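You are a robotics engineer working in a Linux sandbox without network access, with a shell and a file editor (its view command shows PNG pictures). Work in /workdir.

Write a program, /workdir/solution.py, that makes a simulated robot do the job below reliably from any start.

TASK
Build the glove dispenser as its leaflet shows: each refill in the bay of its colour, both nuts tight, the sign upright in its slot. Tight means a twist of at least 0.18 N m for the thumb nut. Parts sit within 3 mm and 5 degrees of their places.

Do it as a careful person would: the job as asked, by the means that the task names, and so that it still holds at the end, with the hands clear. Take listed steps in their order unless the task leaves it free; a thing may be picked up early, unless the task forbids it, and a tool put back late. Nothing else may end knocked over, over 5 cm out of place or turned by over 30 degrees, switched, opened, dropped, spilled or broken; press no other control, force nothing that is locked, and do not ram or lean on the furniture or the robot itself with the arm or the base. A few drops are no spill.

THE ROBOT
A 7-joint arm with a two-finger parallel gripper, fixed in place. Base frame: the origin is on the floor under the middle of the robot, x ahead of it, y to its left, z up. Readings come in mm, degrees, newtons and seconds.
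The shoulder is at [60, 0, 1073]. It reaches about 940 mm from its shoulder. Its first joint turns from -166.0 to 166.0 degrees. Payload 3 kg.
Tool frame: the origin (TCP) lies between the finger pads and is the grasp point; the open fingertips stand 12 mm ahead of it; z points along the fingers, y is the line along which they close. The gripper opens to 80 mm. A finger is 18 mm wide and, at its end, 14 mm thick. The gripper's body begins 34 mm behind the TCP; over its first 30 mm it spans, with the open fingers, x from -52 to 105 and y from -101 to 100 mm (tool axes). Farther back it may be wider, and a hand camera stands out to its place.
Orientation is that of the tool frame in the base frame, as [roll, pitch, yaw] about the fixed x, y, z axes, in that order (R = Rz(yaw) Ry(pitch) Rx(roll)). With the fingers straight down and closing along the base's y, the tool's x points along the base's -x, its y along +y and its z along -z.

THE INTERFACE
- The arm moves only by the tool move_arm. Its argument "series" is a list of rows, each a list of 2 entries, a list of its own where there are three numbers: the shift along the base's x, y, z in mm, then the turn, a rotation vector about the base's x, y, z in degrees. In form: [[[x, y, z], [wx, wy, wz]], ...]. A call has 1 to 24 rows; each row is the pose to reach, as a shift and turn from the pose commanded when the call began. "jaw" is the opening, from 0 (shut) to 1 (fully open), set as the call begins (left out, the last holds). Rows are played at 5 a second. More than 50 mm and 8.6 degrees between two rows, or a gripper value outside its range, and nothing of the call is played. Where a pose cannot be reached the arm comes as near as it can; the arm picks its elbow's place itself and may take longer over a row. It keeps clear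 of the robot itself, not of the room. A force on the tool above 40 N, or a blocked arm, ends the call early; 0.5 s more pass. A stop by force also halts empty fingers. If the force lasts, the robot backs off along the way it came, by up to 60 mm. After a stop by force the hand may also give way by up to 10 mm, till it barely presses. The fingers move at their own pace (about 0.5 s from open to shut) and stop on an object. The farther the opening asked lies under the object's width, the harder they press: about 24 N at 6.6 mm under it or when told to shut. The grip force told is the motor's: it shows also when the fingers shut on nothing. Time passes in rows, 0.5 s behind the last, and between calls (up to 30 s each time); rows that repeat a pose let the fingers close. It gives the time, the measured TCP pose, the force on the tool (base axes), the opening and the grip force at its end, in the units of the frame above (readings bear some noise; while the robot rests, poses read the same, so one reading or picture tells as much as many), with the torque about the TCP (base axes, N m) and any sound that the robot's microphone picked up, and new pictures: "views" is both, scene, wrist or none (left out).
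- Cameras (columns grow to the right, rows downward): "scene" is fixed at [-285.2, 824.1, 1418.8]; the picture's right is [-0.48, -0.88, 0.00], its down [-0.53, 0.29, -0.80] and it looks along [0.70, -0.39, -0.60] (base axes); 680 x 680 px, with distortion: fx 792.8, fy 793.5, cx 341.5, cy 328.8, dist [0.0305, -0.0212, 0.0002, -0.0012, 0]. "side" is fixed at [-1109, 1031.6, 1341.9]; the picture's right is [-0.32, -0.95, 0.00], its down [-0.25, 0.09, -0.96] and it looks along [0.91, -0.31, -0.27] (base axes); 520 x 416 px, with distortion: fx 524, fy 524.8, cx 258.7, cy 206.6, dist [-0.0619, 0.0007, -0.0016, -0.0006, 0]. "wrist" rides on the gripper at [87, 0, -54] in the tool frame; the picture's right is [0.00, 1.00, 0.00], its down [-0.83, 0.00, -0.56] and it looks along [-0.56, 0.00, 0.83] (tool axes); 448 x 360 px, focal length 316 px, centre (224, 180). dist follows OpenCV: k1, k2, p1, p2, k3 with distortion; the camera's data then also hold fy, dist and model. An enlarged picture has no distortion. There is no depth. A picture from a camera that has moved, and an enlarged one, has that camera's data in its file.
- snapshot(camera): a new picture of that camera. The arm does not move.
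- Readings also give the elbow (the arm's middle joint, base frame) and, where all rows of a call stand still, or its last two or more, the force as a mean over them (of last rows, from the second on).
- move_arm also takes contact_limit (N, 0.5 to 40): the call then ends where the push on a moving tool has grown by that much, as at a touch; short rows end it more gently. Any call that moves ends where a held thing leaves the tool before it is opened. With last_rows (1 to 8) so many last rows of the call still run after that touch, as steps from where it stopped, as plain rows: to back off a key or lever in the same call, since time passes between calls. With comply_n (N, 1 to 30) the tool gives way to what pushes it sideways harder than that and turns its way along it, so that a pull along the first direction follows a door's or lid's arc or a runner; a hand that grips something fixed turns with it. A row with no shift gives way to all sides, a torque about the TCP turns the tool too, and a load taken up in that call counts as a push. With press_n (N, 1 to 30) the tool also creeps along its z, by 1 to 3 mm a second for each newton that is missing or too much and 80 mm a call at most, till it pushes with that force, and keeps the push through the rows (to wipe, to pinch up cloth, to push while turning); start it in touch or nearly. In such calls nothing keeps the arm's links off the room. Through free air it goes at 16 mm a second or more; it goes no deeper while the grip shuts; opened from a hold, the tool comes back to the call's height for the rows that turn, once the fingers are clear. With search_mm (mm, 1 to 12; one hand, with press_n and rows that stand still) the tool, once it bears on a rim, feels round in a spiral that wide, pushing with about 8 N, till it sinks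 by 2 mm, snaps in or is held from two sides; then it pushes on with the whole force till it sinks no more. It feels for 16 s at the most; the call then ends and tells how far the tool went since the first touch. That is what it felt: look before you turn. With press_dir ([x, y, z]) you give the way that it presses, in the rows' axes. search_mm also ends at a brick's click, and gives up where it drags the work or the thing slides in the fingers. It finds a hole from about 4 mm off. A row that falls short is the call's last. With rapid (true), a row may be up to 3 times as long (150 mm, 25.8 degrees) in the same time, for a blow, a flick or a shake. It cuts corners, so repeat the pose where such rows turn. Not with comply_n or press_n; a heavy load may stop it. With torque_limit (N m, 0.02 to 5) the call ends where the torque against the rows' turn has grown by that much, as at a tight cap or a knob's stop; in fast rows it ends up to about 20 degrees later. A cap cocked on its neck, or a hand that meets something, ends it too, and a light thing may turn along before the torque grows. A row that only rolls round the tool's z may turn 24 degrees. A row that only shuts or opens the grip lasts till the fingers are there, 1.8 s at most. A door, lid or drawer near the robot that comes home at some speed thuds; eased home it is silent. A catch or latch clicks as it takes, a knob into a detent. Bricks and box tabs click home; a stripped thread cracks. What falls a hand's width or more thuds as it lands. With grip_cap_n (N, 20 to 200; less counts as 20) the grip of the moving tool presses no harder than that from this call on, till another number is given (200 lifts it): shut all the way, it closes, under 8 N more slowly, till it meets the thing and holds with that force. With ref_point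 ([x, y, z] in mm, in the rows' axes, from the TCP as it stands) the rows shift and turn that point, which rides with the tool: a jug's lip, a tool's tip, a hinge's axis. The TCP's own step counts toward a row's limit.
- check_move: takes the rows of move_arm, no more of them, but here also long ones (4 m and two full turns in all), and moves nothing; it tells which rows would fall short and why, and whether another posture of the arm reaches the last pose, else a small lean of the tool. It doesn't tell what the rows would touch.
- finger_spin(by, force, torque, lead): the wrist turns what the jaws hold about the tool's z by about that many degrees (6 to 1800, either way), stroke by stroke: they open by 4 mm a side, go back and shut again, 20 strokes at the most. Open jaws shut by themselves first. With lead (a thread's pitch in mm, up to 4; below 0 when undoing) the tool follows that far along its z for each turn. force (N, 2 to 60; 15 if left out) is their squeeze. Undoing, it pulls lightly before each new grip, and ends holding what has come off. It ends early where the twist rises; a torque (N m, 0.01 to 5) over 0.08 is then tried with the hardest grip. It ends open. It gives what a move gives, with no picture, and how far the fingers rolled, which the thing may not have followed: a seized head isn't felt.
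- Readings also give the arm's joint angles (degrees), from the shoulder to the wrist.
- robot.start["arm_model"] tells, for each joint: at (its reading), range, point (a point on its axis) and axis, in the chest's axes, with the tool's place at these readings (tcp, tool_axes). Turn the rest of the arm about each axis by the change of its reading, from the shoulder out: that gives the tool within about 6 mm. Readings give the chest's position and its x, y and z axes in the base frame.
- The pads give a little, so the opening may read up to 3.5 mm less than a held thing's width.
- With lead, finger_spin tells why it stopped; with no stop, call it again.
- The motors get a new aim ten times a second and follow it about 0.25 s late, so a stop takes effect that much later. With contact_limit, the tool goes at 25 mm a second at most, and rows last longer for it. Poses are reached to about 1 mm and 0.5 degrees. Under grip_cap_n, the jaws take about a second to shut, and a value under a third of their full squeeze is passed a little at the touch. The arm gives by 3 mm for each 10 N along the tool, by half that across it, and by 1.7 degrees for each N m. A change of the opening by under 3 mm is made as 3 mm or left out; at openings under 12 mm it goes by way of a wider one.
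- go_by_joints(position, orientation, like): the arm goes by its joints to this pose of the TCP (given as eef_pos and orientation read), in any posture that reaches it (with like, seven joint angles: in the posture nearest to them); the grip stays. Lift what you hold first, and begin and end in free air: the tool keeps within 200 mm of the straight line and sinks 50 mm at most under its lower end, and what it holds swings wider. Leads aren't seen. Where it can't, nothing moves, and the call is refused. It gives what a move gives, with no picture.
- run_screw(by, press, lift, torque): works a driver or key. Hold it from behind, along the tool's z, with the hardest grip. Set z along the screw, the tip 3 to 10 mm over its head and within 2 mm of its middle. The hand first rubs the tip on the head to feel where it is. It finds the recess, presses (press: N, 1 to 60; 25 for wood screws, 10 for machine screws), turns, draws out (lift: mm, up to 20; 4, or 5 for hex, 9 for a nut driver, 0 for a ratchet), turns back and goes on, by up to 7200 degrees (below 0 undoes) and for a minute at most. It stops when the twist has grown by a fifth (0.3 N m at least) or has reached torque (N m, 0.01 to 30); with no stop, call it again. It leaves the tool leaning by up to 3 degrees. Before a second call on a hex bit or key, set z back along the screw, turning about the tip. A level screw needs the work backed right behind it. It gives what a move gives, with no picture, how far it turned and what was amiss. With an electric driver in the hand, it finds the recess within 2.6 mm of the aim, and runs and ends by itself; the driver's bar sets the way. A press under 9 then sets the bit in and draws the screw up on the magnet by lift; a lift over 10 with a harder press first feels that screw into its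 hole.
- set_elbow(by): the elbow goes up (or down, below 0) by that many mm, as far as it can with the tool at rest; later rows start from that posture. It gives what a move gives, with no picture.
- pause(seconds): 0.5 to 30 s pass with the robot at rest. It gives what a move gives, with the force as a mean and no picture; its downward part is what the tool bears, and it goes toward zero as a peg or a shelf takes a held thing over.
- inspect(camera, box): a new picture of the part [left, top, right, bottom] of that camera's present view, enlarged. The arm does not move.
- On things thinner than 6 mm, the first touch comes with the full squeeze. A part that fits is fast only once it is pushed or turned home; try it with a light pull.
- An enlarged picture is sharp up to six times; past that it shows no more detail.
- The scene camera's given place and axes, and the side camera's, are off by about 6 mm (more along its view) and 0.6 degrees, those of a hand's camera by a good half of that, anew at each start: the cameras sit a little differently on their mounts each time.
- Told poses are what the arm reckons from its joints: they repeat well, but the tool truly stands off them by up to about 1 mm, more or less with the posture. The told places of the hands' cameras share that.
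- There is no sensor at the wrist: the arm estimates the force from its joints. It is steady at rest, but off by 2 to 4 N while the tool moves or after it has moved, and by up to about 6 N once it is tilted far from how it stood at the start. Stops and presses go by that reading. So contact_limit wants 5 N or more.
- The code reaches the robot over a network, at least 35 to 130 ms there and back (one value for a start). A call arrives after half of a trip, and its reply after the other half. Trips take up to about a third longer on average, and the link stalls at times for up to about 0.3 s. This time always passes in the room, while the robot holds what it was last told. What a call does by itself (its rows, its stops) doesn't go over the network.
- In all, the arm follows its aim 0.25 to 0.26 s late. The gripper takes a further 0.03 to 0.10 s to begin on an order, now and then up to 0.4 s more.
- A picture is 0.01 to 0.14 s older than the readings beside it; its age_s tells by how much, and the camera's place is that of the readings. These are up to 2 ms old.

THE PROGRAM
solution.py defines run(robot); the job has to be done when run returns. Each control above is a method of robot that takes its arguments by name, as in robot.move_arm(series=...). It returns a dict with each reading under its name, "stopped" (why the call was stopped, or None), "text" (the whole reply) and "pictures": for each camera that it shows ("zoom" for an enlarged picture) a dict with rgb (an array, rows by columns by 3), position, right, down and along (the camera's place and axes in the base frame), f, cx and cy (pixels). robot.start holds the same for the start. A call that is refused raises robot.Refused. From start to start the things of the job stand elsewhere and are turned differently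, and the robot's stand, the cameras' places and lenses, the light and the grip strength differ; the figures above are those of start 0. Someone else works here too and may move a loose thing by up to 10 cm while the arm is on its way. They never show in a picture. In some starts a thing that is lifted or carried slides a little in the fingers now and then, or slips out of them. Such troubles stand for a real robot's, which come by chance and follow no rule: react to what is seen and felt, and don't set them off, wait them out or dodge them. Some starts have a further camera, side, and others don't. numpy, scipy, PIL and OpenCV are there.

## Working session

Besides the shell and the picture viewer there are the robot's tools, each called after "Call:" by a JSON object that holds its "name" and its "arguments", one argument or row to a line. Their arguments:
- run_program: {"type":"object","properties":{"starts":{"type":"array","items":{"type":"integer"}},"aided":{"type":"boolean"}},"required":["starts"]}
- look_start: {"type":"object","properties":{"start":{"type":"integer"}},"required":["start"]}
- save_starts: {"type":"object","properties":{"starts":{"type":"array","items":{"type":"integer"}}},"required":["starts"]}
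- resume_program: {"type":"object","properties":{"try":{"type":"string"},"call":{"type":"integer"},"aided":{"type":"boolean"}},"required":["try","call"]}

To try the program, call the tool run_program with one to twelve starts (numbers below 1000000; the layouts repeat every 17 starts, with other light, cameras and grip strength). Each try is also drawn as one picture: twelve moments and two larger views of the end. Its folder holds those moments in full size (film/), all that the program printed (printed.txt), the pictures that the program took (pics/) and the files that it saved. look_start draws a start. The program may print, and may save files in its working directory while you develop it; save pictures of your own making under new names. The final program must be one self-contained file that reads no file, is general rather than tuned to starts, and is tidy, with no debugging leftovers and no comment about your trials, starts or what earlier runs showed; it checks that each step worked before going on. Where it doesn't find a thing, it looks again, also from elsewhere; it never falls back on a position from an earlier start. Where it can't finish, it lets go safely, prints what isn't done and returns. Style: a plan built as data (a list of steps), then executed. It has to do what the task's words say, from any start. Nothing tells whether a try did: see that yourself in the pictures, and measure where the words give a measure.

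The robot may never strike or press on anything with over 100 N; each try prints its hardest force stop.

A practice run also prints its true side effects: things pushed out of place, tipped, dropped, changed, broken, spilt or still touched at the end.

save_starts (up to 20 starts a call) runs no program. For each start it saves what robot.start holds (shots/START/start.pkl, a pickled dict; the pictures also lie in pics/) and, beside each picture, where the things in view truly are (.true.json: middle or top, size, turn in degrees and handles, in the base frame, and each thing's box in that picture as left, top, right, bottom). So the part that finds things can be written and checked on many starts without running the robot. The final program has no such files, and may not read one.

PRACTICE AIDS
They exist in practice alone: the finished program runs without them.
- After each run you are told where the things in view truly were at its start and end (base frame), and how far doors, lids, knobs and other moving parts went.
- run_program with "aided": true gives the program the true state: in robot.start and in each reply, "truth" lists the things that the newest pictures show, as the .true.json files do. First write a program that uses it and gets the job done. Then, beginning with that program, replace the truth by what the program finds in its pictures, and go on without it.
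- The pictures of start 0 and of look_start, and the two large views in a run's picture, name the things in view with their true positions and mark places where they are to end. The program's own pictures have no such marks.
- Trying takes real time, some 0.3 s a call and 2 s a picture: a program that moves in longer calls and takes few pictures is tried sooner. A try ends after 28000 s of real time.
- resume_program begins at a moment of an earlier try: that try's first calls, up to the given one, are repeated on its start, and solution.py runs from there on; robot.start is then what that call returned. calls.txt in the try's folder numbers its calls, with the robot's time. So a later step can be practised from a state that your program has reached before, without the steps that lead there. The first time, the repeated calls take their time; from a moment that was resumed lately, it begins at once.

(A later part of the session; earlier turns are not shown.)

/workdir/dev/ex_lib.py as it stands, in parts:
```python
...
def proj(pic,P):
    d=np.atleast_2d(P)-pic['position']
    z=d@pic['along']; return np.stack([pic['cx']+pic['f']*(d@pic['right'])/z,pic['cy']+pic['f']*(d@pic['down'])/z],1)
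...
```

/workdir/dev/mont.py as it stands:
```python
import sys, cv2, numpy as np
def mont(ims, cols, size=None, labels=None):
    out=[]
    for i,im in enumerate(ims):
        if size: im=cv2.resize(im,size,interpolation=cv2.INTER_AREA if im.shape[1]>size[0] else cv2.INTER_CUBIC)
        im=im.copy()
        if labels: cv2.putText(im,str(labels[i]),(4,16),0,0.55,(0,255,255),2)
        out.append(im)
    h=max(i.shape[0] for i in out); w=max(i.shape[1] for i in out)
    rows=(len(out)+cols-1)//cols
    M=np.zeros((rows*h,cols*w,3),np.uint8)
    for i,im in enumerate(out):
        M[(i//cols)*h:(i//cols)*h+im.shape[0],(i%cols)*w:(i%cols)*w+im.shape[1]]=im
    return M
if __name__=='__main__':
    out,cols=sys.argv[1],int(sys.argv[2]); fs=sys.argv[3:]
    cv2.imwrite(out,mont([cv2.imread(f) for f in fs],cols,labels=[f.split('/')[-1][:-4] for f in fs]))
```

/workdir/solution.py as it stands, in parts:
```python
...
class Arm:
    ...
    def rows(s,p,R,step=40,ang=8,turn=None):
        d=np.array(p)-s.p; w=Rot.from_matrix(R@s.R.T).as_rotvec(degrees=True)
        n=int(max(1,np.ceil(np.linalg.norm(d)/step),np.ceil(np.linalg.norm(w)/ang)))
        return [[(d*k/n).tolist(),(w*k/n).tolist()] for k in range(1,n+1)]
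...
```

```bash
cd /workdir; cat runs/006_start3/printed.txt | head -30; python3 - <<'E'
import sys; sys.path.insert(0,'dev')
from ex_lib import *
import cv2
from mont import mont
L=pickle.load(open('runs/006_start3/log.pkl','rb'))
ims=[]
for k,l in enumerate(L[:3]):
    pic=l['pic']; im=cv2.resize((255*(pic['rgb'][...,::-1]/255.)**0.6).astype(np.uint8),None,fx=1.9,fy=1.9,interpolation=cv2.INTER_CUBIC)
    for z in range(-180,21,20):
        for y in range(-120,121,20):
            u=1.9*proj(pic,l['p']+l['R']@np.array([y,0,z] if k==0 else [0,y,z]))[0]; cv2.circle(im,(int(u[0]),int(u[1])),2,(0,0,255) if y and z else (0,255,0),-1)
    ims.append(im)
cv2.imwrite('v/a.png',mont(ims,2))
E
```

```text
arrive [-150.6   60.2   99.6] [ -0.22  -0.01 -92.3 ]
pause [-150.6   60.2   99.6] [ -0.22  -0.01 -92.3 ]
null [-150.6   60.2   99.6] [ -0.22  -0.01 -92.3 ]
corr [-150.6   60.2   99.6] [ -0.22  -0.01 -92.3 ] [-0.5, -0.8, 1.0]
corr [-150.6   60.2   99.6] [ -0.22  -0.01 -92.3 ] [-0.5, -0.9, 1.0]
corr [-150.6   60.2   99.6] [ -0.22  -0.01 -92.3 ] [-0.5, -0.9, 0.9]
corr [-150.6   60.2   99.6] [ -0.22  -0.01 -92.3 ] [-0.5, -0.9, 0.9]
step [0.2, 0, 0] [0.9 0.1 0. ] [0. 0. 0.] [-1.3, -0.9, 1.6]
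step [0.2, 0, 0] [0.6 0.1 0. ] [0. 0. 0.] [-1.3, -0.9, 1.6]
step [0.2, 0, 0] [0.2 0.2 0. ] [-0.07  0.07  0.  ] [-0.9, -0.7, 1.5]
step [-0.3, 0, 0] [0.7 0.1 0. ] [0. 0. 0.] [-1.0, -0.8, 1.5]
step [-0.3, 0, 0] [1.2 0.  0.1] [-0.07 -0.07  0.  ] [0.0, -1.0, 1.3]
step [0, 0.5, 0] [ 1.  -0.4  0. ] [0. 0. 0.] [0.0, -0.9, 1.3]
step [0, 0, -5] [ 1.  -0.4  0.2] [0. 0. 0.] [-0.1, -0.4, 1.4]
step [0, 0, -20] [ 0.6 -0.2  0.3] [-0.07 -0.07  0.  ] [-2.3, -0.7, 2.0]
step [0, 0, 25] [ 0.7 -0.5  0.6] [0. 0. 0.] [-0.8, -1.6, 0.3]
step [0, 0, -5] [ 0.7 -0.2  0.3] [0. 0. 0.] [-1.7, -0.6, 1.4]
step [10, 0, 0] [-8.3 -0.3  0.3] [0.07 0.07 0.  ] [-2.4, 0.0, 0.8]
step [-10, 0, 0] [-7.4 -1.1  0.1] [-0.07 -0.07 -0.1 ] [-1.0, 0.5, -0.1]
guard [-7.9 -0.6  0.1] [-0.07 -0.07  0.  ] [-0.3, -0.3, 2.1] None
mount [ 85.24   0.58 -53.95] [-34.2   -0.03  90.04]
mount [ 85.32   0.51 -54.05] [-34.19  -0.02  90.03]
arrive [-299.8   38.3   91.6] [ -0.24   0.18 -12.3 ]
pause [-299.8   38.4   91.7] [ -0.3   0.1 -12.3]
null [-299.8   38.4   91.7] [ -0.3   0.1 -12.3]
corr [-297.7   38.5   90.8] [ -0.16   0.12 -12.3 ] [-1.3, 0.4, 0.7]
corr [-296.4   37.3   90.1] [ -0.16   0.12 -12.8 ] [-2.0, 0.9, 0.6]
corr [-296.3   37.2   90.2] [ -0.16   0.12 -12.8 ] [-1.7, 0.6, 0.6]
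corr [-295.3   37.3   89.4] [ -0.16   0.12 -12.8 ] [-1.6, 1.0, 0.5]
step [0.2, 0, 0] [ 0.6 -0.7 -0.2] [-0.07  0.07  0.  ] [-1.0, -0.4, 1.2]
```

View /workdir/v/a.png

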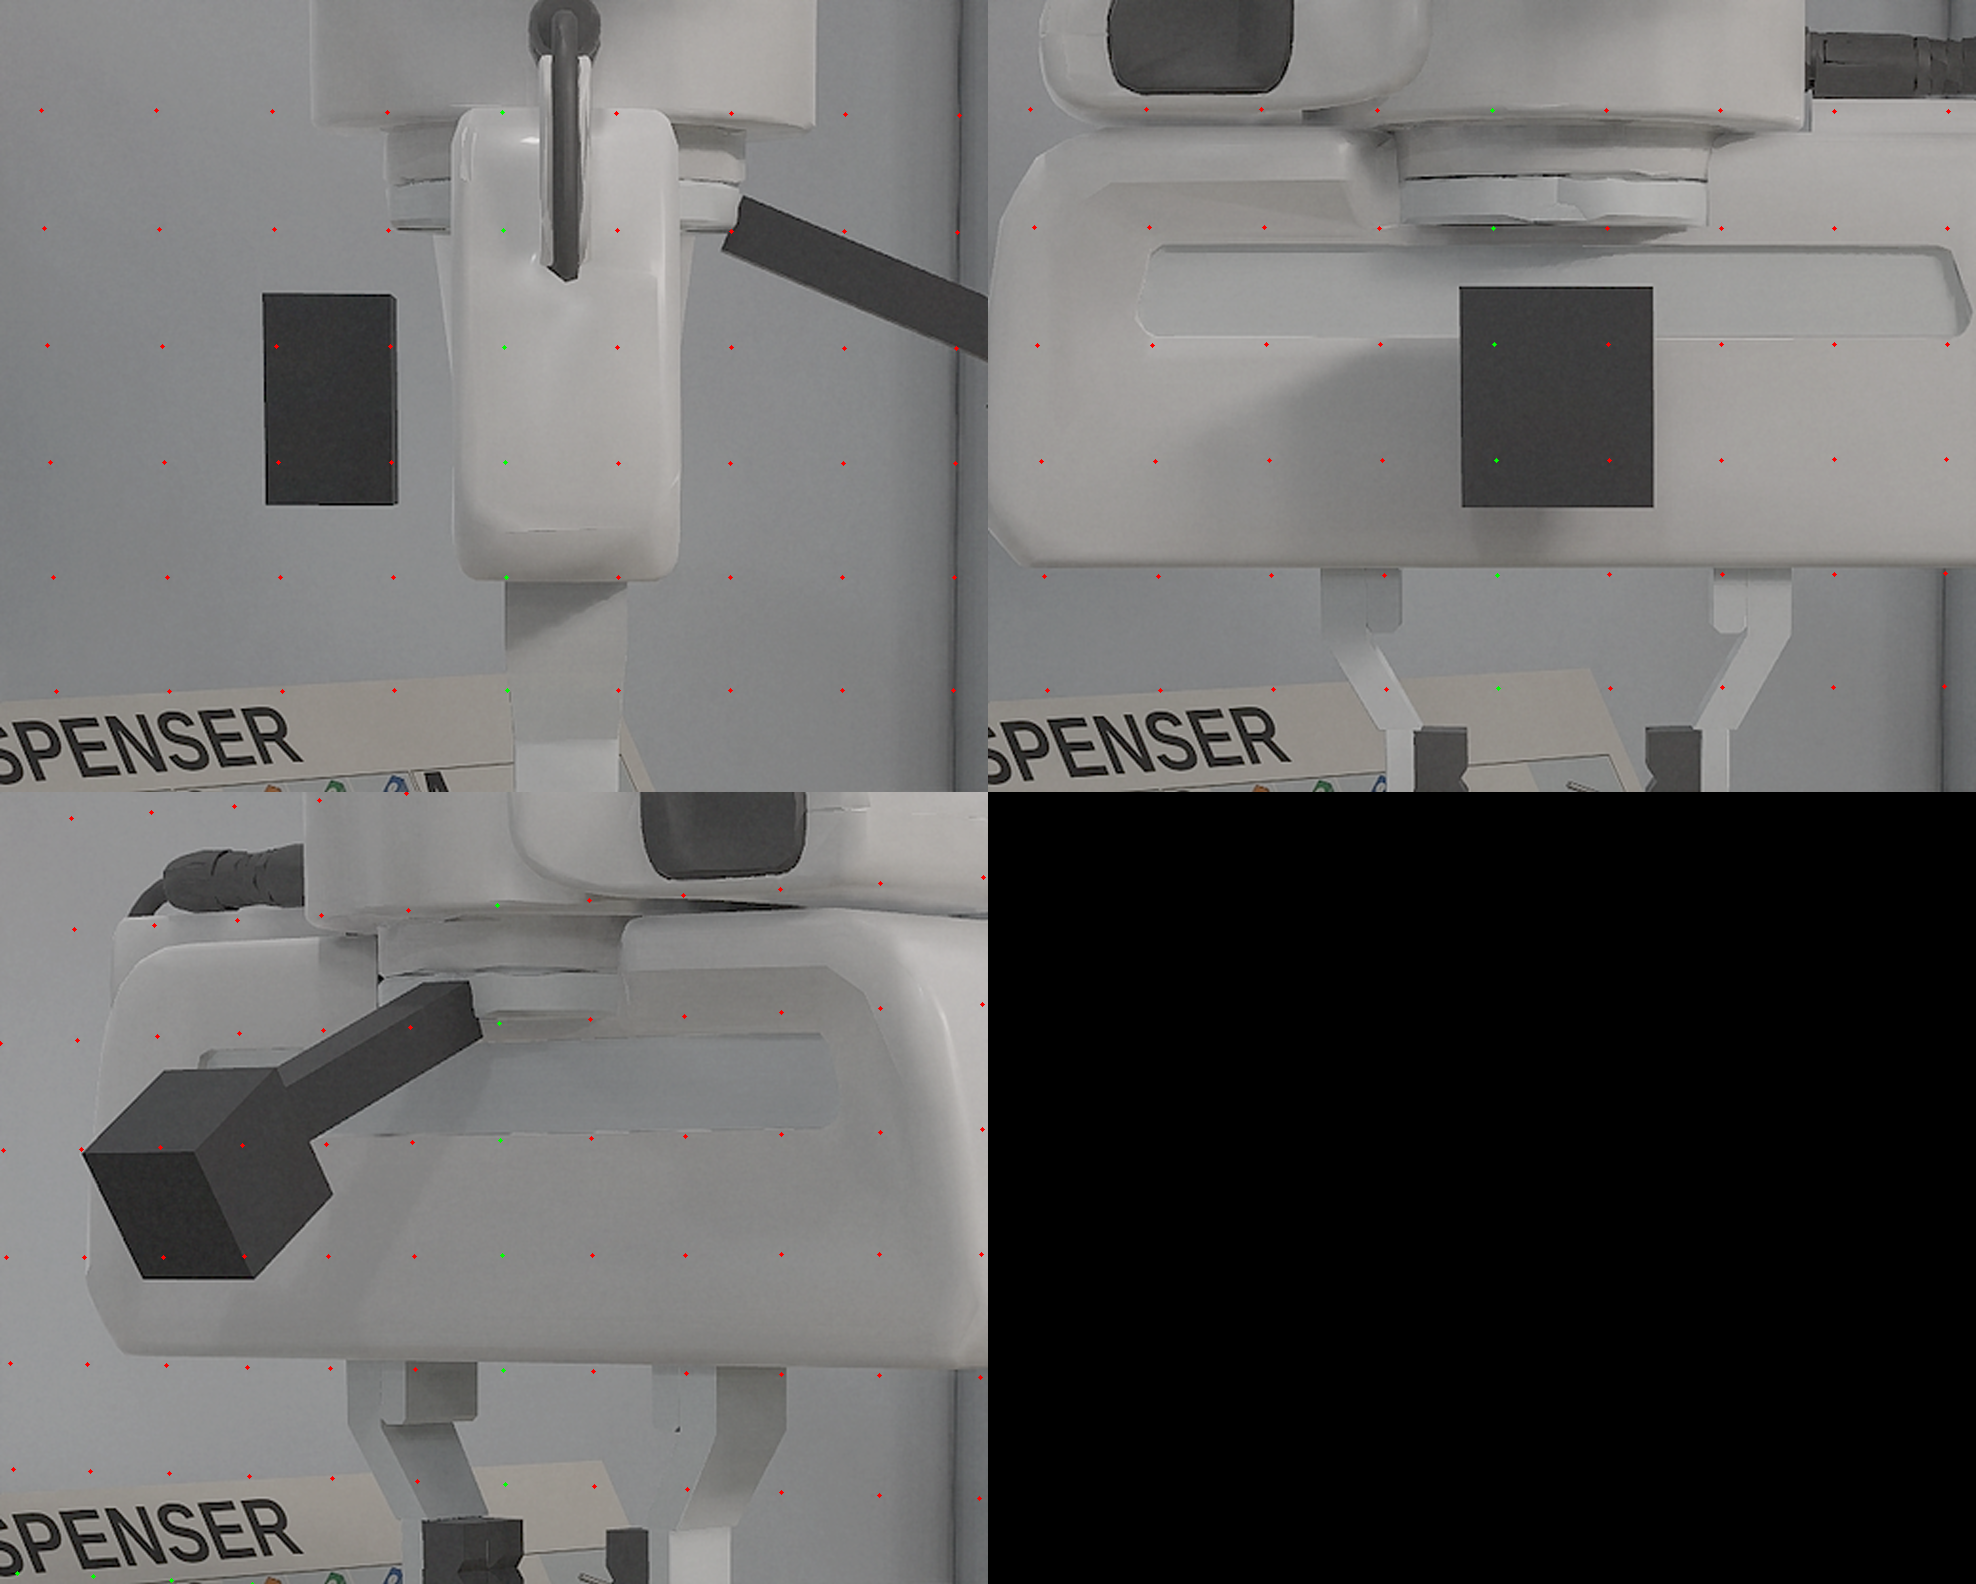

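```bash
cd /workdir; python3 - <<'E'
import sys; sys.path.insert(0,'dev')
from ex_lib import *
L=pickle.load(open('runs/006_start3/log.pkl','rb'))
for l in L: print(l['p'],np.degrees(np.arctan2(l['R'][1,0],l['R'][0,0])).round(1),l['q'])
d=pickle.load(open('shots/3/start.pkl','rb')); print(d['joint angles'],d['pictures']['side']['position'])
for i in range(17):
    d=pickle.load(open(f'shots/{i}/start.pkl','rb')); print(i,d['joint angles'],d['arm_model']['range'][6])
E
head -20 runs/006_start3/calls.txt
```

```text
[300.1 559.9 999.8] -94.6 [47.0, 15.3, 21.1, 110.4, -6.6, 55.3, -14.2]
[ 299.8  559.2 1000.2] -4.3 [36.4, 16.9, 32.6, 110.2, -10.8, 56.0, -101.7]
[299.4 560.2 999.6] 137.7 [5.3, 92.8, 108.3, 103.8, -88.1, 108.6, -208.7]
[291.5 560.1 974.7] 137.7 [3.5, 90.4, 103.5, 106.0, -86.4, 103.3, -207.8]
[291.5 560.1 974.7] 137.7 [3.5, 90.4, 103.5, 106.0, -86.4, 103.3, -207.8]
[296.5 557.6 944.7] 137.2 [1.1, 85.6, 97.0, 107.4, -83.5, 95.5, -208.1]
[296.5 557.6 944.7] 137.2 [1.1, 85.6, 97.0, 107.4, -83.5, 95.5, -208.1]
[62.1, -26.4, 38.1, 148.2, 19.7, 54.9, 85.6] [-542.9  624.6 1060.4]
0 [51.4, -19.1, 45.6, 137.5, 15.9, 57.1, 86.6] [-209.0, 119.0]
1 [96.7, 0.0, 1.3, 125.3, 0.0, 54.7, 97.9] [-209.0, 119.0]
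2 [41.7, -14.4, 53.6, 131.5, 13.6, 57.9, 87.1] [-209.0, 119.0]
3 [62.1, -26.4, 38.1, 148.2, 19.7, 54.9, 85.6] [-209.0, 119.0]
4 [63.6, 0.2, 0.3, 128.3, 0.0, 51.5, 63.9] [-209.0, 119.0]
5 [15.0, -23.0, 1.6, 153.0, 0.8, 50.1, 15.9] [-209.0, 119.0]
6 [22.3, -14.4, 0.8, 129.1, 0.2, 65.3, 23.0] [-209.0, 119.0]
7 [41.4, -16.8, 0.1, 141.5, 0.0, 55.2, 41.6] [-209.0, 119.0]
8 [5.0, -7.1, 0.4, 135.2, 0.1, 51.9, 5.3] [-209.0, 119.0]
9 [80.0, -6.3, 0.1, 127.0, 0.0, 59.3, 80.1] [-209.0, 119.0]
10 [73.7, -20.6, 1.0, 137.2, 0.4, 63.4, 74.5] [-209.0, 119.0]
11 [65.3, -27.0, 1.2, 155.1, 0.7, 51.9, 66.0] [-209.0, 119.0]
12 [70.1, -29.4, 29.0, 140.4, 15.0, 66.6, 89.7] [-209.0, 119.0]
13 [6.6, -18.4, 0.8, 144.4, 0.3, 54.0, 7.3] [-209.0, 119.0]
14 [73.9, -30.9, 1.6, 157.5, 1.0, 53.4, 74.6] [-209.0, 119.0]
15 [69.7, -17.6, 1.3, 144.5, 0.5, 53.1, 70.6] [-209.0, 119.0]
16 [66.5, -18.5, 1.4, 147.4, 0.6, 51.1, 67.4] [-209.0, 119.0]
1 2.8 s move_arm
2 3.6 s move_arm
3 3.8 s inspect
4 6.8 s move_arm
5 7.6 s move_arm
6 7.8 s inspect
7 13.2 s move_arm
8 14.8 s move_arm
9 14.9 s inspect
10 15.7 s move_arm
11 17.3 s pause
12 18.2 s move_arm
13 19.0 s move_arm
14 19.8 s move_arm
15 20.6 s move_arm
16 21.5 s move_arm
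17 22.3 s move_arm
18 23.2 s move_arm
19 24.0 s move_arm
20 24.8 s move_arm
```

```bash
cd /workdir; mkdir -p dev/src; cat > dev/src/a_geometry.py <<'E'
"""Build the glove dispenser: cheeks, refills, keeper bar, thumb nuts, sign.

Lengths are in mm and angles in degrees. A pose is a 4 x 4 matrix in the robot's base frame.
Things are found by fitting their edge models to pictures, chiefly those of the hand camera.
"""
import itertools
from dataclasses import dataclass, field

import cv2
import numpy as np
from scipy.optimize import least_squares
from scipy.spatial.transform import Rotation

X, Y, Z = np.eye(3)


class Trouble(Exception):
    """One attempt at a step has failed; the step may be tried again."""


# ---------------------------------------------------------------- geometry

def shift(x=0.0, y=0.0, z=0.0):
    pose = np.eye(4)
    pose[:3, 3] = x, y, z
    return pose


def turn(axis, angle):
    pose = np.eye(4)
    pose[:3, :3] = Rotation.from_rotvec(np.asarray(axis, float) * angle, degrees=True).as_matrix()
    return pose


def from_twist(twist):
    """The pose of a shift and a rotation vector, given as six numbers."""
    return shift(*twist[:3]) @ turn(twist[3:], 1.0)


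def to_twist(pose):
    return np.r_[pose[:3, 3], Rotation.from_matrix(pose[:3, :3]).as_rotvec(degrees=True)]


def inverse(pose):
    result = np.eye(4)
    result[:3, :3] = pose[:3, :3].T
    result[:3, 3] = -pose[:3, :3].T @ pose[:3, 3]
    return result


def carry(pose, points):
    return np.asarray(points, float) @ pose[:3, :3].T + pose[:3, 3]


def unit(vectors):
    return vectors / (np.linalg.norm(vectors, axis=-1, keepdims=True) + 1e-12)


def wrap(angle):
    return (angle + 180.0) % 360.0 - 180.0


def bearing(vector):
    return float(np.degrees(np.arctan2(vector[1], vector[0])))


def difference(pose, goal):
    """Shift and turn, in base axes, that take a pose to a goal."""
    return np.r_[goal[:3, 3] - pose[:3, 3], to_twist(goal @ inverse(pose))[3:]]


def apart(pose, other):
    """Distance and angle between two poses."""
    step = difference(pose, other)
    return float(np.linalg.norm(step[:3])), float(np.linalg.norm(step[3:]))


def raised(pose, height):
    return shift(z=height) @ pose


def at_height(pose, height):
    return raised(pose, height - pose[2, 3])


DOWN = turn(X, 180)


def hand_pose(position, heading, pitch=0.0):
    """Fingers down, the camera's side towards the heading; a positive pitch lowers the camera."""
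    return shift(*position) @ turn(Z, heading) @ DOWN @ turn(Y, -pitch)


def heading_of(tool):
    return bearing(np.cross(Z, tool[:3, 1]))


E
cat > dev/src/d_arm.py <<'E'
# ---------------------------------------------------------------- the arm

class Arm:
    """Absolute moves, on top of the robot's relative rows."""

    def __init__(self, robot):
        self.robot = robot
        self.note(robot.start)
        model = robot.start["arm_model"]
        shoulder, elbow, wrist = (np.array(model["point"][k]) for k in (1, 3, 5))
        lever = np.array(model["tcp"]) - wrist
        self.shoulder = np.array(robot.start["chest position"]) + shoulder
        self.span = np.linalg.norm(elbow - shoulder) + np.linalg.norm(wrist - elbow)
        self.wrist_back = lever @ np.array(model["tool_axes"])[:, 2]
        self.wrist_side = np.sqrt(lever @ lever - self.wrist_back ** 2)
        self.roll_range = model["range"][6]

    def note(self, reply):
        self.reply = reply
        self.pose = shift(*reply["eef_pos"])
        self.pose[:3, :3] = Rotation.from_euler("xyz", reply["orientation"], degrees=True).as_matrix()
        self.gap = reply["finger_gap"]
        self.force = np.array(reply["contact_force"])
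        self.joints = reply["joint angles"]
        return reply

    def posture(self, tool):
        """Reach to spare and the last joint's angle for a tool pose, with the elbow up."""
        arm = carry(inverse(tool), self.shoulder) + Z * self.wrist_back
        spare = self.span - np.hypot(np.hypot(arm[0], arm[1]) - self.wrist_side, arm[2])
        middle = np.mean(self.roll_range)
        return spare, wrap(-bearing(arm) - middle) + middle

    def roll_margin(self, tool):
        roll = self.posture(tool)[1]
        return min(roll - self.roll_range[0], self.roll_range[1] - roll)

    def path(self, goal, step, swing):
        """Poses along the straight line, rolling the way round that the last joint allows."""
        start = self.pose
        about = heading_of(goal) - heading_of(start)
        wanted = (wrap(bearing(goal[:3, 3] - self.shoulder) - bearing(start[:3, 3] - self.shoulder))
                  - self.posture(goal)[1] + self.posture(start)[1])
        about = wanted + wrap(about - wanted) if abs(wrap(about)) > 20 else wrap(about)
        rest = difference(start, turn(Z, -about) @ goal)[3:]
        travel = goal[:3, 3] - start[:3, 3]
        count = int(max(1, np.ceil(np.linalg.norm(travel) / step),
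                        np.ceil(np.hypot(about, np.linalg.norm(rest)) / swing)))
        poses = []
        for share in np.arange(1, count + 1) / count:
            pose = turn(Z, about * share) @ turn(rest, share) @ start
            pose[:3, 3] = start[:3, 3] + travel * share
            poses.append(pose)
        return poses

    def move(self, goal, step=40.0, swing=7.5, gap=None, **options):
        """Move straight to the goal. Gives the reason of a stop, or None."""
        if gap is not None:
            options["jaw"] = float(np.clip(gap / OPENING, 0, 1))
        poses, origin = self.path(goal, step, swing), self.pose
        per_call = min(24, int(170 / swing))
        for first in range(0, len(poses), per_call):
            steps = [difference(origin, pose) for pose in poses[first:first + per_call]]
            self.note(self.robot.move_arm(series=[[s[:3].tolist(), s[3:].tolist()] for s in steps], **options))
            if self.reply["stopped"]:
                return self.reply["stopped"]
            origin = poses[first:first + per_call][-1]
            if apart(self.pose, origin)[0] > 15:
                break
        return None


E
cat > dev/build.py <<'E'
import sys,glob
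parts=sorted(glob.glob('/workdir/dev/src/*.py'))
src=''.join(open(p).read() for p in parts)
for extra in sys.argv[1:]: src+='\n\n'+open(extra).read()
open('/workdir/solution.py','w').write(src)
open('/workdir/dev/sol.py','w').write(''.join(open(p).read() for p in parts))
E
cat > dev/t1.py <<'E'
OPENING=80
def run(robot):
    np.set_printoptions(precision=2,suppress=True)
    a=Arm(robot); print(a.span,a.wrist_back,a.wrist_side)
    for T in (hand_pose((450,500,900.),230),hand_pose((600,520,880.),150),hand_pose((250,700,900.),390,-15)):
        a.move(T); print('arrive',difference(T,a.pose),a.joints,a.posture(T))
        a.note(robot.set_elbow(by=300)); print('elbow',difference(T,a.pose),a.joints,a.reply['time_s'],a.reply['text'][:80])
        for k in range(5):
            a.move(T); print('corr',difference(T,a.pose),a.force)
        G=a.pose.copy()
        for d in ([.2,0,0],[.2,0,0],[.2,0,0],[-.3,0,0],[-.3,0,0],[0,.5,0],[0,0,-5],[0,0,-20],[0,0,25],[10,0,0],[-10,0,0]):
            a.note(robot.move_arm(series=[[d,[0,0,0]]])); G=shift(*d)@G; print('step',d,difference(G,a.pose),a.force)
        for n in range(2):
            a.note(robot.move_arm(series=[[[0,0,-4*k],[0,0,0]] for k in range(1,6)],contact_limit=5)); G=raised(G,-20); print('guard',difference(G,a.pose),a.force,a.reply['stopped'])
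E
python3 dev/build.py dev/t1.py
```

```text
(no output)
```

Call:
{"name": "run_program", "arguments": {
  "starts": [3],
  "aided": true
}}

```text
start 3: the program ran to its end; ended at 69 s after 61 calls; force stops 0; side effects: none; picture: runs/007_start3/film.png
truly, at the start (base frame, mm): dispenser base middle [435.0, 538.0, 774.0], turned 65.0 degrees; side cheek middle [122.0, 624.0, 760.0], turned -43.0 degrees; side cheek middle [180.0, 569.0, 760.0], turned -43.0 degrees; blue glove refill middle [210.0, 755.0, 760.0], turned -43.0 degrees; green glove refill middle [258.0, 710.0, 760.0], turned -43.0 degrees; orange glove refill middle [306.0, 664.0, 760.0], turned -43.0 degrees; keeper bar middle [599.0, 355.0, 729.0], turned 39.0 degrees; gloves sign middle [708.0, 325.0, 791.0], turned 39.0 degrees; thumb nut middle [608.0, 249.0, 731.0], turned -51.0 degrees; thumb nut middle [562.0, 211.0, 731.0], turned -51.0 degrees
truly, at the end (base frame, mm): dispenser base middle [435.0, 538.0, 774.0], turned 65.0 degrees; side cheek middle [122.0, 624.0, 760.0], turned -43.0 degrees; side cheek middle [180.0, 569.0, 760.0], turned -43.0 degrees; blue glove refill middle [210.0, 755.0, 760.0], turned -43.0 degrees; green glove refill middle [258.0, 710.0, 760.0], turned -43.0 degrees; orange glove refill middle [306.0, 664.0, 760.0], turned -43.0 degrees; keeper bar middle [599.0, 355.0, 729.0], turned 39.0 degrees; gloves sign middle [708.0, 325.0, 791.0], turned 39.0 degrees; thumb nut middle [608.0, 249.0, 731.0], turned -51.0 degrees; thumb nut middle [562.0, 211.0, 731.0], turned -51.0 degrees; refill tray middle [205.0, 653.0, 725.0], turned -43.0 degrees; packet of large gloves middle [154.0, 921.0, 723.0], its own corners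 [[140.0, 776.0, 721.0], [218.0, 861.0, 720.0], [93.0, 985.0, 720.0], [10.0, 907.0, 726.0]], 75% lying open; upper organiser drawer middle [481.0, 948.0, 789.0], slid to 0.0 (shut 0.0, open 145.0); lower organiser drawer middle [481.0, 948.0, 739.0], slid to 0.0 (shut 0.0, open 145.0); desk organiser middle [547.0, 890.0, 776.0], turned -45.0 degrees
truly, parts that move: upper organiser drawer slides from 0 (shut) to 145 (open) mm: 0 at the start, 0 to 0 on the way, 0 at the end; lower organiser drawer slides from 0 (shut) to 145 (open) mm: 0 at the start, 0 to 0 on the way, 0 at the end
  1.5]
corr [-0.6  -0.6  -0.3   0.06  0.31 -0.1 ] [-1.5 -0.5  0.4]
corr [ 0.2   0.6   0.2   0.12 -0.19  0.4 ] [ 0.  -1.2  1.2]
corr [ 0.1  -0.3   0.2  -0.37 -0.25 -0.1 ] [ 0.9 -0.9  0.5]
step [0.2, 0, 0] [-0.2  0.1  0.   0.   0.   0. ] [ 0.9 -0.8  0.5]
step [0.2, 0, 0] [-0.4  0.1  0.   0.   0.   0. ] [ 0.9 -0.8  0.5]
step [0.2, 0, 0] [-0.6  0.1  0.   0.   0.   0. ] [ 0.9 -0.9  0.4]
step [-0.3, 0, 0] [-0.3  0.1  0.   0.   0.   0. ] [ 0.9 -0.9  0.4]
step [-0.3, 0, 0] [-0.   0.1  0.   0.   0.   0. ] [ 0.9 -0.9  0.4]
step [0, 0.5, 0] [-0.1  0.8  0.2  0.   0.   0. ] [-0.7 -1.2 -0.1]
step [0, 0, -5] [0.2 0.7 0.  0.  0.  0. ] [-0.8 -1.6  0.3]
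step [0, 0, -20] [-0.1   0.4   0.7   0.11  0.4   0.1 ] [-1.3  0.2  0.4]
step [0, 0, 25] [-0.5  -0.1  -0.8   0.03  0.45 -0.  ] [-0.9  0.3 -0.4]
step [10, 0, 0] [-0.3   0.6   0.4   0.08  0.53  0.1 ] [-1.3 -0.1  1.2]
step [-10, 0, 0] [-0.9  -0.3  -0.5   0.03  0.45 -0.  ] [-0.1  0.   0.5]
guard [-0.5  -0.1  -0.1   0.03  0.45 -0.  ] [-0.7  0.   1.3] None
guard [-0.5  -0.1   0.3   0.03  0.45 -0.  ] [-1.5 -1.3 -0.7] None
arrive [ 0.1   0.6   0.1  -0.38 -0.11  0.2 ] [47.0, 44.6, 37.1, 90.1, -48.4, 50.8, -105.9] (np.float64(117.41164607675057), np.float64(-131.4936448030187))
elbow [ 0.1   0.4  -0.6  -0.3  -0.06  0.02] [60.9, 39.4, 18.7, 91.6, -32.9, 44.5, -113.0] 52.1 time_s: 52.1
eef_pos: [250.1, 700.4, 899.4]
orientation: [179.7, -14.9, 30.1]
co
corr [ 0.2   0.3   0.7   0.18 -0.12  0.03] [-0.7  0.5  1. ]
corr [ 0.5  -0.3   0.    0.18 -0.12  0.03] [-0.6 -0.1  0.7]
corr [-0.3  -0.1  -0.5  -0.33  0.38  0.07] [-0.3  1.1  0.6]
corr [-0.4  -0.2  -0.1   0.18 -0.13 -0.47] [-0.2  1.2  0.7]
corr [-0.4  -0.2  -0.3   0.18 -0.12  0.03] [-0.5 -0.2  1.2]
step [0.2, 0, 0] [1.1 0.  0.  0.  0.  0. ] [-0.2 -0.1  2.2]
step [0.2, 0, 0] [ 0.7  0.  -0.1  0.   0.   0. ] [-0.3  0.   2.2]
step [0.2, 0, 0] [0.5 0.  0.  0.  0.  0. ] [-0.3  0.   2.2]
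step [-0.3, 0, 0] [ 0.8  0.  -0.1  0.   0.   0. ] [-0.2 -0.1  2.1]
step [-0.3, 0, 0] [1.1 0.  0.  0.  0.  0. ] [-0.2 -0.1  2.2]
step [0, 0.5, 0] [-0.1  0.5 -0.2  0.   0.   0. ] [ 0.7 -0.2  0.2]
step [0, 0, -5] [0.2 0.5 0.7 0.  0.  0. ] [ 0.2 -0.7  1.8]
step [0, 0, -20] [-0.1  1.1  1.   0.   0.   0. ] [ 0.1 -0.2  2. ]
step [0, 0, 25] [0.4 0.6 0.5 0.  0.  0. ] [-0.3  0.3 -0.1]
step [10, 0, 0] [ 0.4   0.3   0.6  -0.05  0.09  0.1 ] [ 0.1 -0.9  0. ]
step [-10, 0, 0] [0.8 0.3 0.6 0.  0.  0. ] [-0.3  0.6  1.5]
guard [0.4 0.2 0.6 0.  0.  0. ] [-0.3  1.6  1.4] None
guard [ 0.6  0.2 -0.1  0.   0.   0. ] [0.4 1.2 1.1] None
```

```bash
cd /workdir; head -24 runs/007_start3/printed.txt
```

```text
719.2917579530967 207.03402 87.91168615513864
arrive [-0.9   0.2  -0.2  -0.22  0.05 -0.2 ] [36.9, 27.7, 16.4, 107.9, -10.6, 46.1, 9.2] (np.float64(172.073219573144), np.float64(2.05289438437012))
elbow [-0.9   0.2  -0.1  -0.22  0.05 -0.2 ] [36.9, 27.6, 16.4, 107.9, -10.5, 46.1, 9.1] 4.9 time_s: 4.9
eef_pos: [449.1, 500.2, 899.9]
orientation: [-179.9, -0.2, -130.2]
c
corr [1.1  0.2  0.1  0.35 0.1  0.3 ] [-0.5 -0.8  0.8]
corr [-0.2  -0.3   0.1  -0.22  0.05 -0.3 ] [-1.4 -0.3  0.4]
corr [-0.3  -0.3   0.2  -0.18 -0.37  0.3 ] [-1.1  0.3  2.2]
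corr [ 0.3   0.   -0.9   0.35  0.1  -0.3 ] [-0.9  0.2  0.2]
corr [ 0.5   0.    0.2  -0.22  0.05  0.3 ] [0.  1.  0.3]
step [0.2, 0, 0] [-0.2  0.1  0.1  0.   0.   0. ] [-0.1  1.   0.4]
step [0.2, 0, 0] [-0.4  0.1  0.1  0.   0.   0. ] [-0.1  1.   0.3]
step [0.2, 0, 0] [-0.6  0.1  0.1  0.   0.   0. ] [0.  1.  0.3]
step [-0.3, 0, 0] [-0.3  0.1  0.1  0.   0.   0. ] [-0.1  1.   0.3]
step [-0.3, 0, 0] [0.  0.1 0.1 0.  0.  0. ] [-0.1  1.   0.3]
step [0, 0.5, 0] [ 0.1  0.7 -0.1  0.   0.   0. ] [-0.3  1.6  0.2]
step [0, 0, -5] [-0.6  0.4  0.5  0.   0.   0. ] [-0.4 -0.3  1.1]
step [0, 0, -20] [-0.4   0.4   0.4   0.06  0.08 -0.1 ] [ 0.1 -0.2  0.8]
step [0, 0, 25] [-0.2  0.1  0.6  0.   0.   0. ] [-0.4 -1.1  0.4]
step [10, 0, 0] [-0.8   0.   -0.2  -0.01  0.14 -0.  ] [-0.4  1.3  1.6]
step [-10, 0, 0] [-0.2  0.4  0.8  0.  -0.  -0.1] [ 0.1 -0.6  0.1]
guard [-0.4  0.5  0.   0.   0.   0. ] [-0.7 -0.2  2.9] None
guard [-0.2  0.4  0.1  0.   0.   0. ] [-2.7 -0.5  1.6] None
```

```bash
cd /workdir; cat > dev/t1.py <<'E'
OPENING=80
def run(robot):
    np.set_printoptions(precision=2,suppress=True,linewidth=200)
    a=Arm(robot)
    a.move(hand_pose((450,500,900.),230))
    for ax,st,n in ((0,.25,20),(0,-.25,14),(1,.25,14),(2,.25,14),(3,.1,16),(5,.1,16),(5,-.1,10)):
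        G=a.pose.copy(); o=[]
        for k in range(n):
            d=np.zeros(6); d[ax]=st
            a.note(robot.move_arm(series=[[d[:3].tolist(),d[3:].tolist()]])); o.append(difference(G,a.pose))
        o=np.array(o); print(ax,st,G[:3,3],o[:,ax],'others',abs(np.delete(o,ax,1)).max(0))
    G=a.pose.copy(); o=[]
    for k in range(10):
        a.note(robot.move_arm(series=[[[0.2,0,0],[0,0,0]]],contact_limit=6)); o.append(difference(G,a.pose)[0])
    print('guarded',np.array(o))
    G=a.pose.copy(); o=[]
    for k in range(10):
        a.note(robot.move_arm(series=[[[0.2,0,6],[0,0,0]],[[0.2,0,0],[0,0,0]]])); o.append(difference(G,a.pose)[:3])
    print('bounce',np.array(o).T)
E
python3 dev/build.py dev/t1.py
```

```text
(no output)
```

Call:
{"name": "run_program", "arguments": {
  "starts": [3],
  "aided": true
}}

```text
start 3: the program ran to its end; ended at 110 s after 125 calls; force stops 0; side effects: none; picture: runs/008_start3/film.png
truly, at the start (base frame, mm): dispenser base middle [435.0, 538.0, 774.0], turned 65.0 degrees; side cheek middle [122.0, 624.0, 760.0], turned -43.0 degrees; side cheek middle [180.0, 569.0, 760.0], turned -43.0 degrees; blue glove refill middle [210.0, 755.0, 760.0], turned -43.0 degrees; green glove refill middle [258.0, 710.0, 760.0], turned -43.0 degrees; orange glove refill middle [306.0, 664.0, 760.0], turned -43.0 degrees; keeper bar middle [599.0, 355.0, 729.0], turned 39.0 degrees; gloves sign middle [708.0, 325.0, 791.0], turned 39.0 degrees; thumb nut middle [608.0, 249.0, 731.0], turned -51.0 degrees; thumb nut middle [562.0, 211.0, 731.0], turned -51.0 degrees
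truly, at the end (base frame, mm): dispenser base middle [435.0, 538.0, 774.0], turned 65.0 degrees; side cheek middle [122.0, 624.0, 760.0], turned -43.0 degrees; side cheek middle [180.0, 569.0, 760.0], turned -43.0 degrees; blue glove refill middle [210.0, 755.0, 760.0], turned -43.0 degrees; green glove refill middle [258.0, 710.0, 760.0], turned -43.0 degrees; orange glove refill middle [306.0, 664.0, 760.0], turned -43.0 degrees; keeper bar middle [599.0, 355.0, 729.0], turned 39.0 degrees; gloves sign middle [708.0, 325.0, 791.0], turned 39.0 degrees; thumb nut middle [608.0, 249.0, 731.0], turned -51.0 degrees; thumb nut middle [562.0, 211.0, 731.0], turned -51.0 degrees; dispenser fittings tray middle [629.0, 318.0, 729.0], turned -51.0 degrees; refill tray middle [205.0, 653.0, 725.0], turned -43.0 degrees; glove dispenser leaflet middle [788.0, 605.0, 853.0], turned -45.0 degrees; desk organiser middle [547.0, 890.0, 776.0], turned -45.0 degrees
0 0.25 [449.1 500.2 899.8] [1.  0.9 0.9 2.  1.9 1.9 1.9 1.9 3.  3.  3.  3.  3.  3.9 3.9 3.9 3.9 3.9 4.8 4.8] others [0.2 0.2 0.  0.  0. ]
0 -0.25 [453.9 500.3 899.9] [ 0.   0.  -1.2 -1.1 -1.1 -1.1 -1.1 -1.7 -1.7 -1.7 -1.7 -1.7 -3.  -2.9] others [0.3 0.3 0.  0.  0. ]
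1 0.25 [451.  500.  900.1] [0.  0.  0.  1.1 1.1 1.1 1.1 1.1 2.1 2.1 2.1 2.1 2.1 3.1] others [0.4 0.2 0.  0.  0. ]
2 0.25 [450.6 503.1 900. ] [0.1 0.1 0.  1.3 1.1 1.2 1.1 1.2 2.1 1.9 2.  2.  2.  3.1] others [0.5 0.1 0.  0.  0. ]
3 0.1 [451.1 503.  903.1] [0.   0.49 0.56 0.56 0.56 0.56 0.99 0.99 0.99 0.99 0.99 1.56 1.49 1.49 1.49 1.49] others [0.3  0.3  0.3  0.11 0.01]
5 0.1 [451.2 502.7 903. ] [0.  0.5 0.5 0.5 0.5 0.5 1.  1.  1.  1.  1.  1.5 1.5 1.5 1.5 1.5] others [0.1 0.  0.1 0.  0. ]
5 -0.1 [451.2 502.7 903. ] [ 0.   0.   0.   0.   0.   0.  -0.6 -0.5 -0.6 -0.5] others [0.1 0.  0.  0.  0. ]
guarded [0.  0.  0.8 0.8 0.8 0.8 0.8 1.8 1.8 1.8]
bounce [[-0.1  1.1  0.8  0.6  1.4  1.1  1.4  2.3  2.   2. ]
 [-0.1 -0.2 -0.1 -0.2  0.   0.   0.1  0.   0.1  0. ]
 [-0.3  0.1 -0.1 -0.4 -0.6 -0.7 -0.4  0.   0.1  0.2]]
```

```bash
cd /workdir; cat > dev/t1.py <<'E'
import pickle
OPENING=80
def run(robot):
    a=Arm(robot); log=[]
    b=[t for t in robot.start['truth'] if t['name']=='dispenser base'][0]; c=np.array(b['centre']); c[2]=730
    def shot(tag,box=None):
        r=robot.snapshot(camera='wrist') if box is None else robot.inspect(camera='wrist',box=box)
        log.append(dict(tag=tag,pic=r['pictures']['wrist' if box is None else 'zoom'],tool=a.pose.copy(),gap=a.gap,truth=r['truth'],q=a.joints))
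    def view(P,heading,pitch,dist):
        T=hand_pose((0,0,0),heading,pitch); eye=np.array(P)-T[:3,:3]@np.array([-.5611,0,.8278])*dist
        T[:3,3]=eye-T[:3,:3]@np.array([87,0,-54.]); return T
    az=bearing(c-a.shoulder)
    for d in (-28,28,0):
        P=a.shoulder+690*np.array([np.cos(np.radians(az+d)),np.sin(np.radians(az+d)),0]); P[2]=725
        a.move(view(P,az+d+180,-15,450)); shot('survey')
    shot('finger',[0,250,140,360]); shot('finger',[308,250,448,360])
    for h,p in ((0,-25),(-80,0),(0,12),(85,-10),(165,-15)):
        T=view(c,az+180+h,p,300)
        if a.posture(T)[0]<15: print('skip',h,p); continue
        a.move(T); shot('calib')
    pickle.dump(log,open('log.pkl','wb'))
E
python3 dev/build.py dev/t1.py
```

```text
(no output)
```

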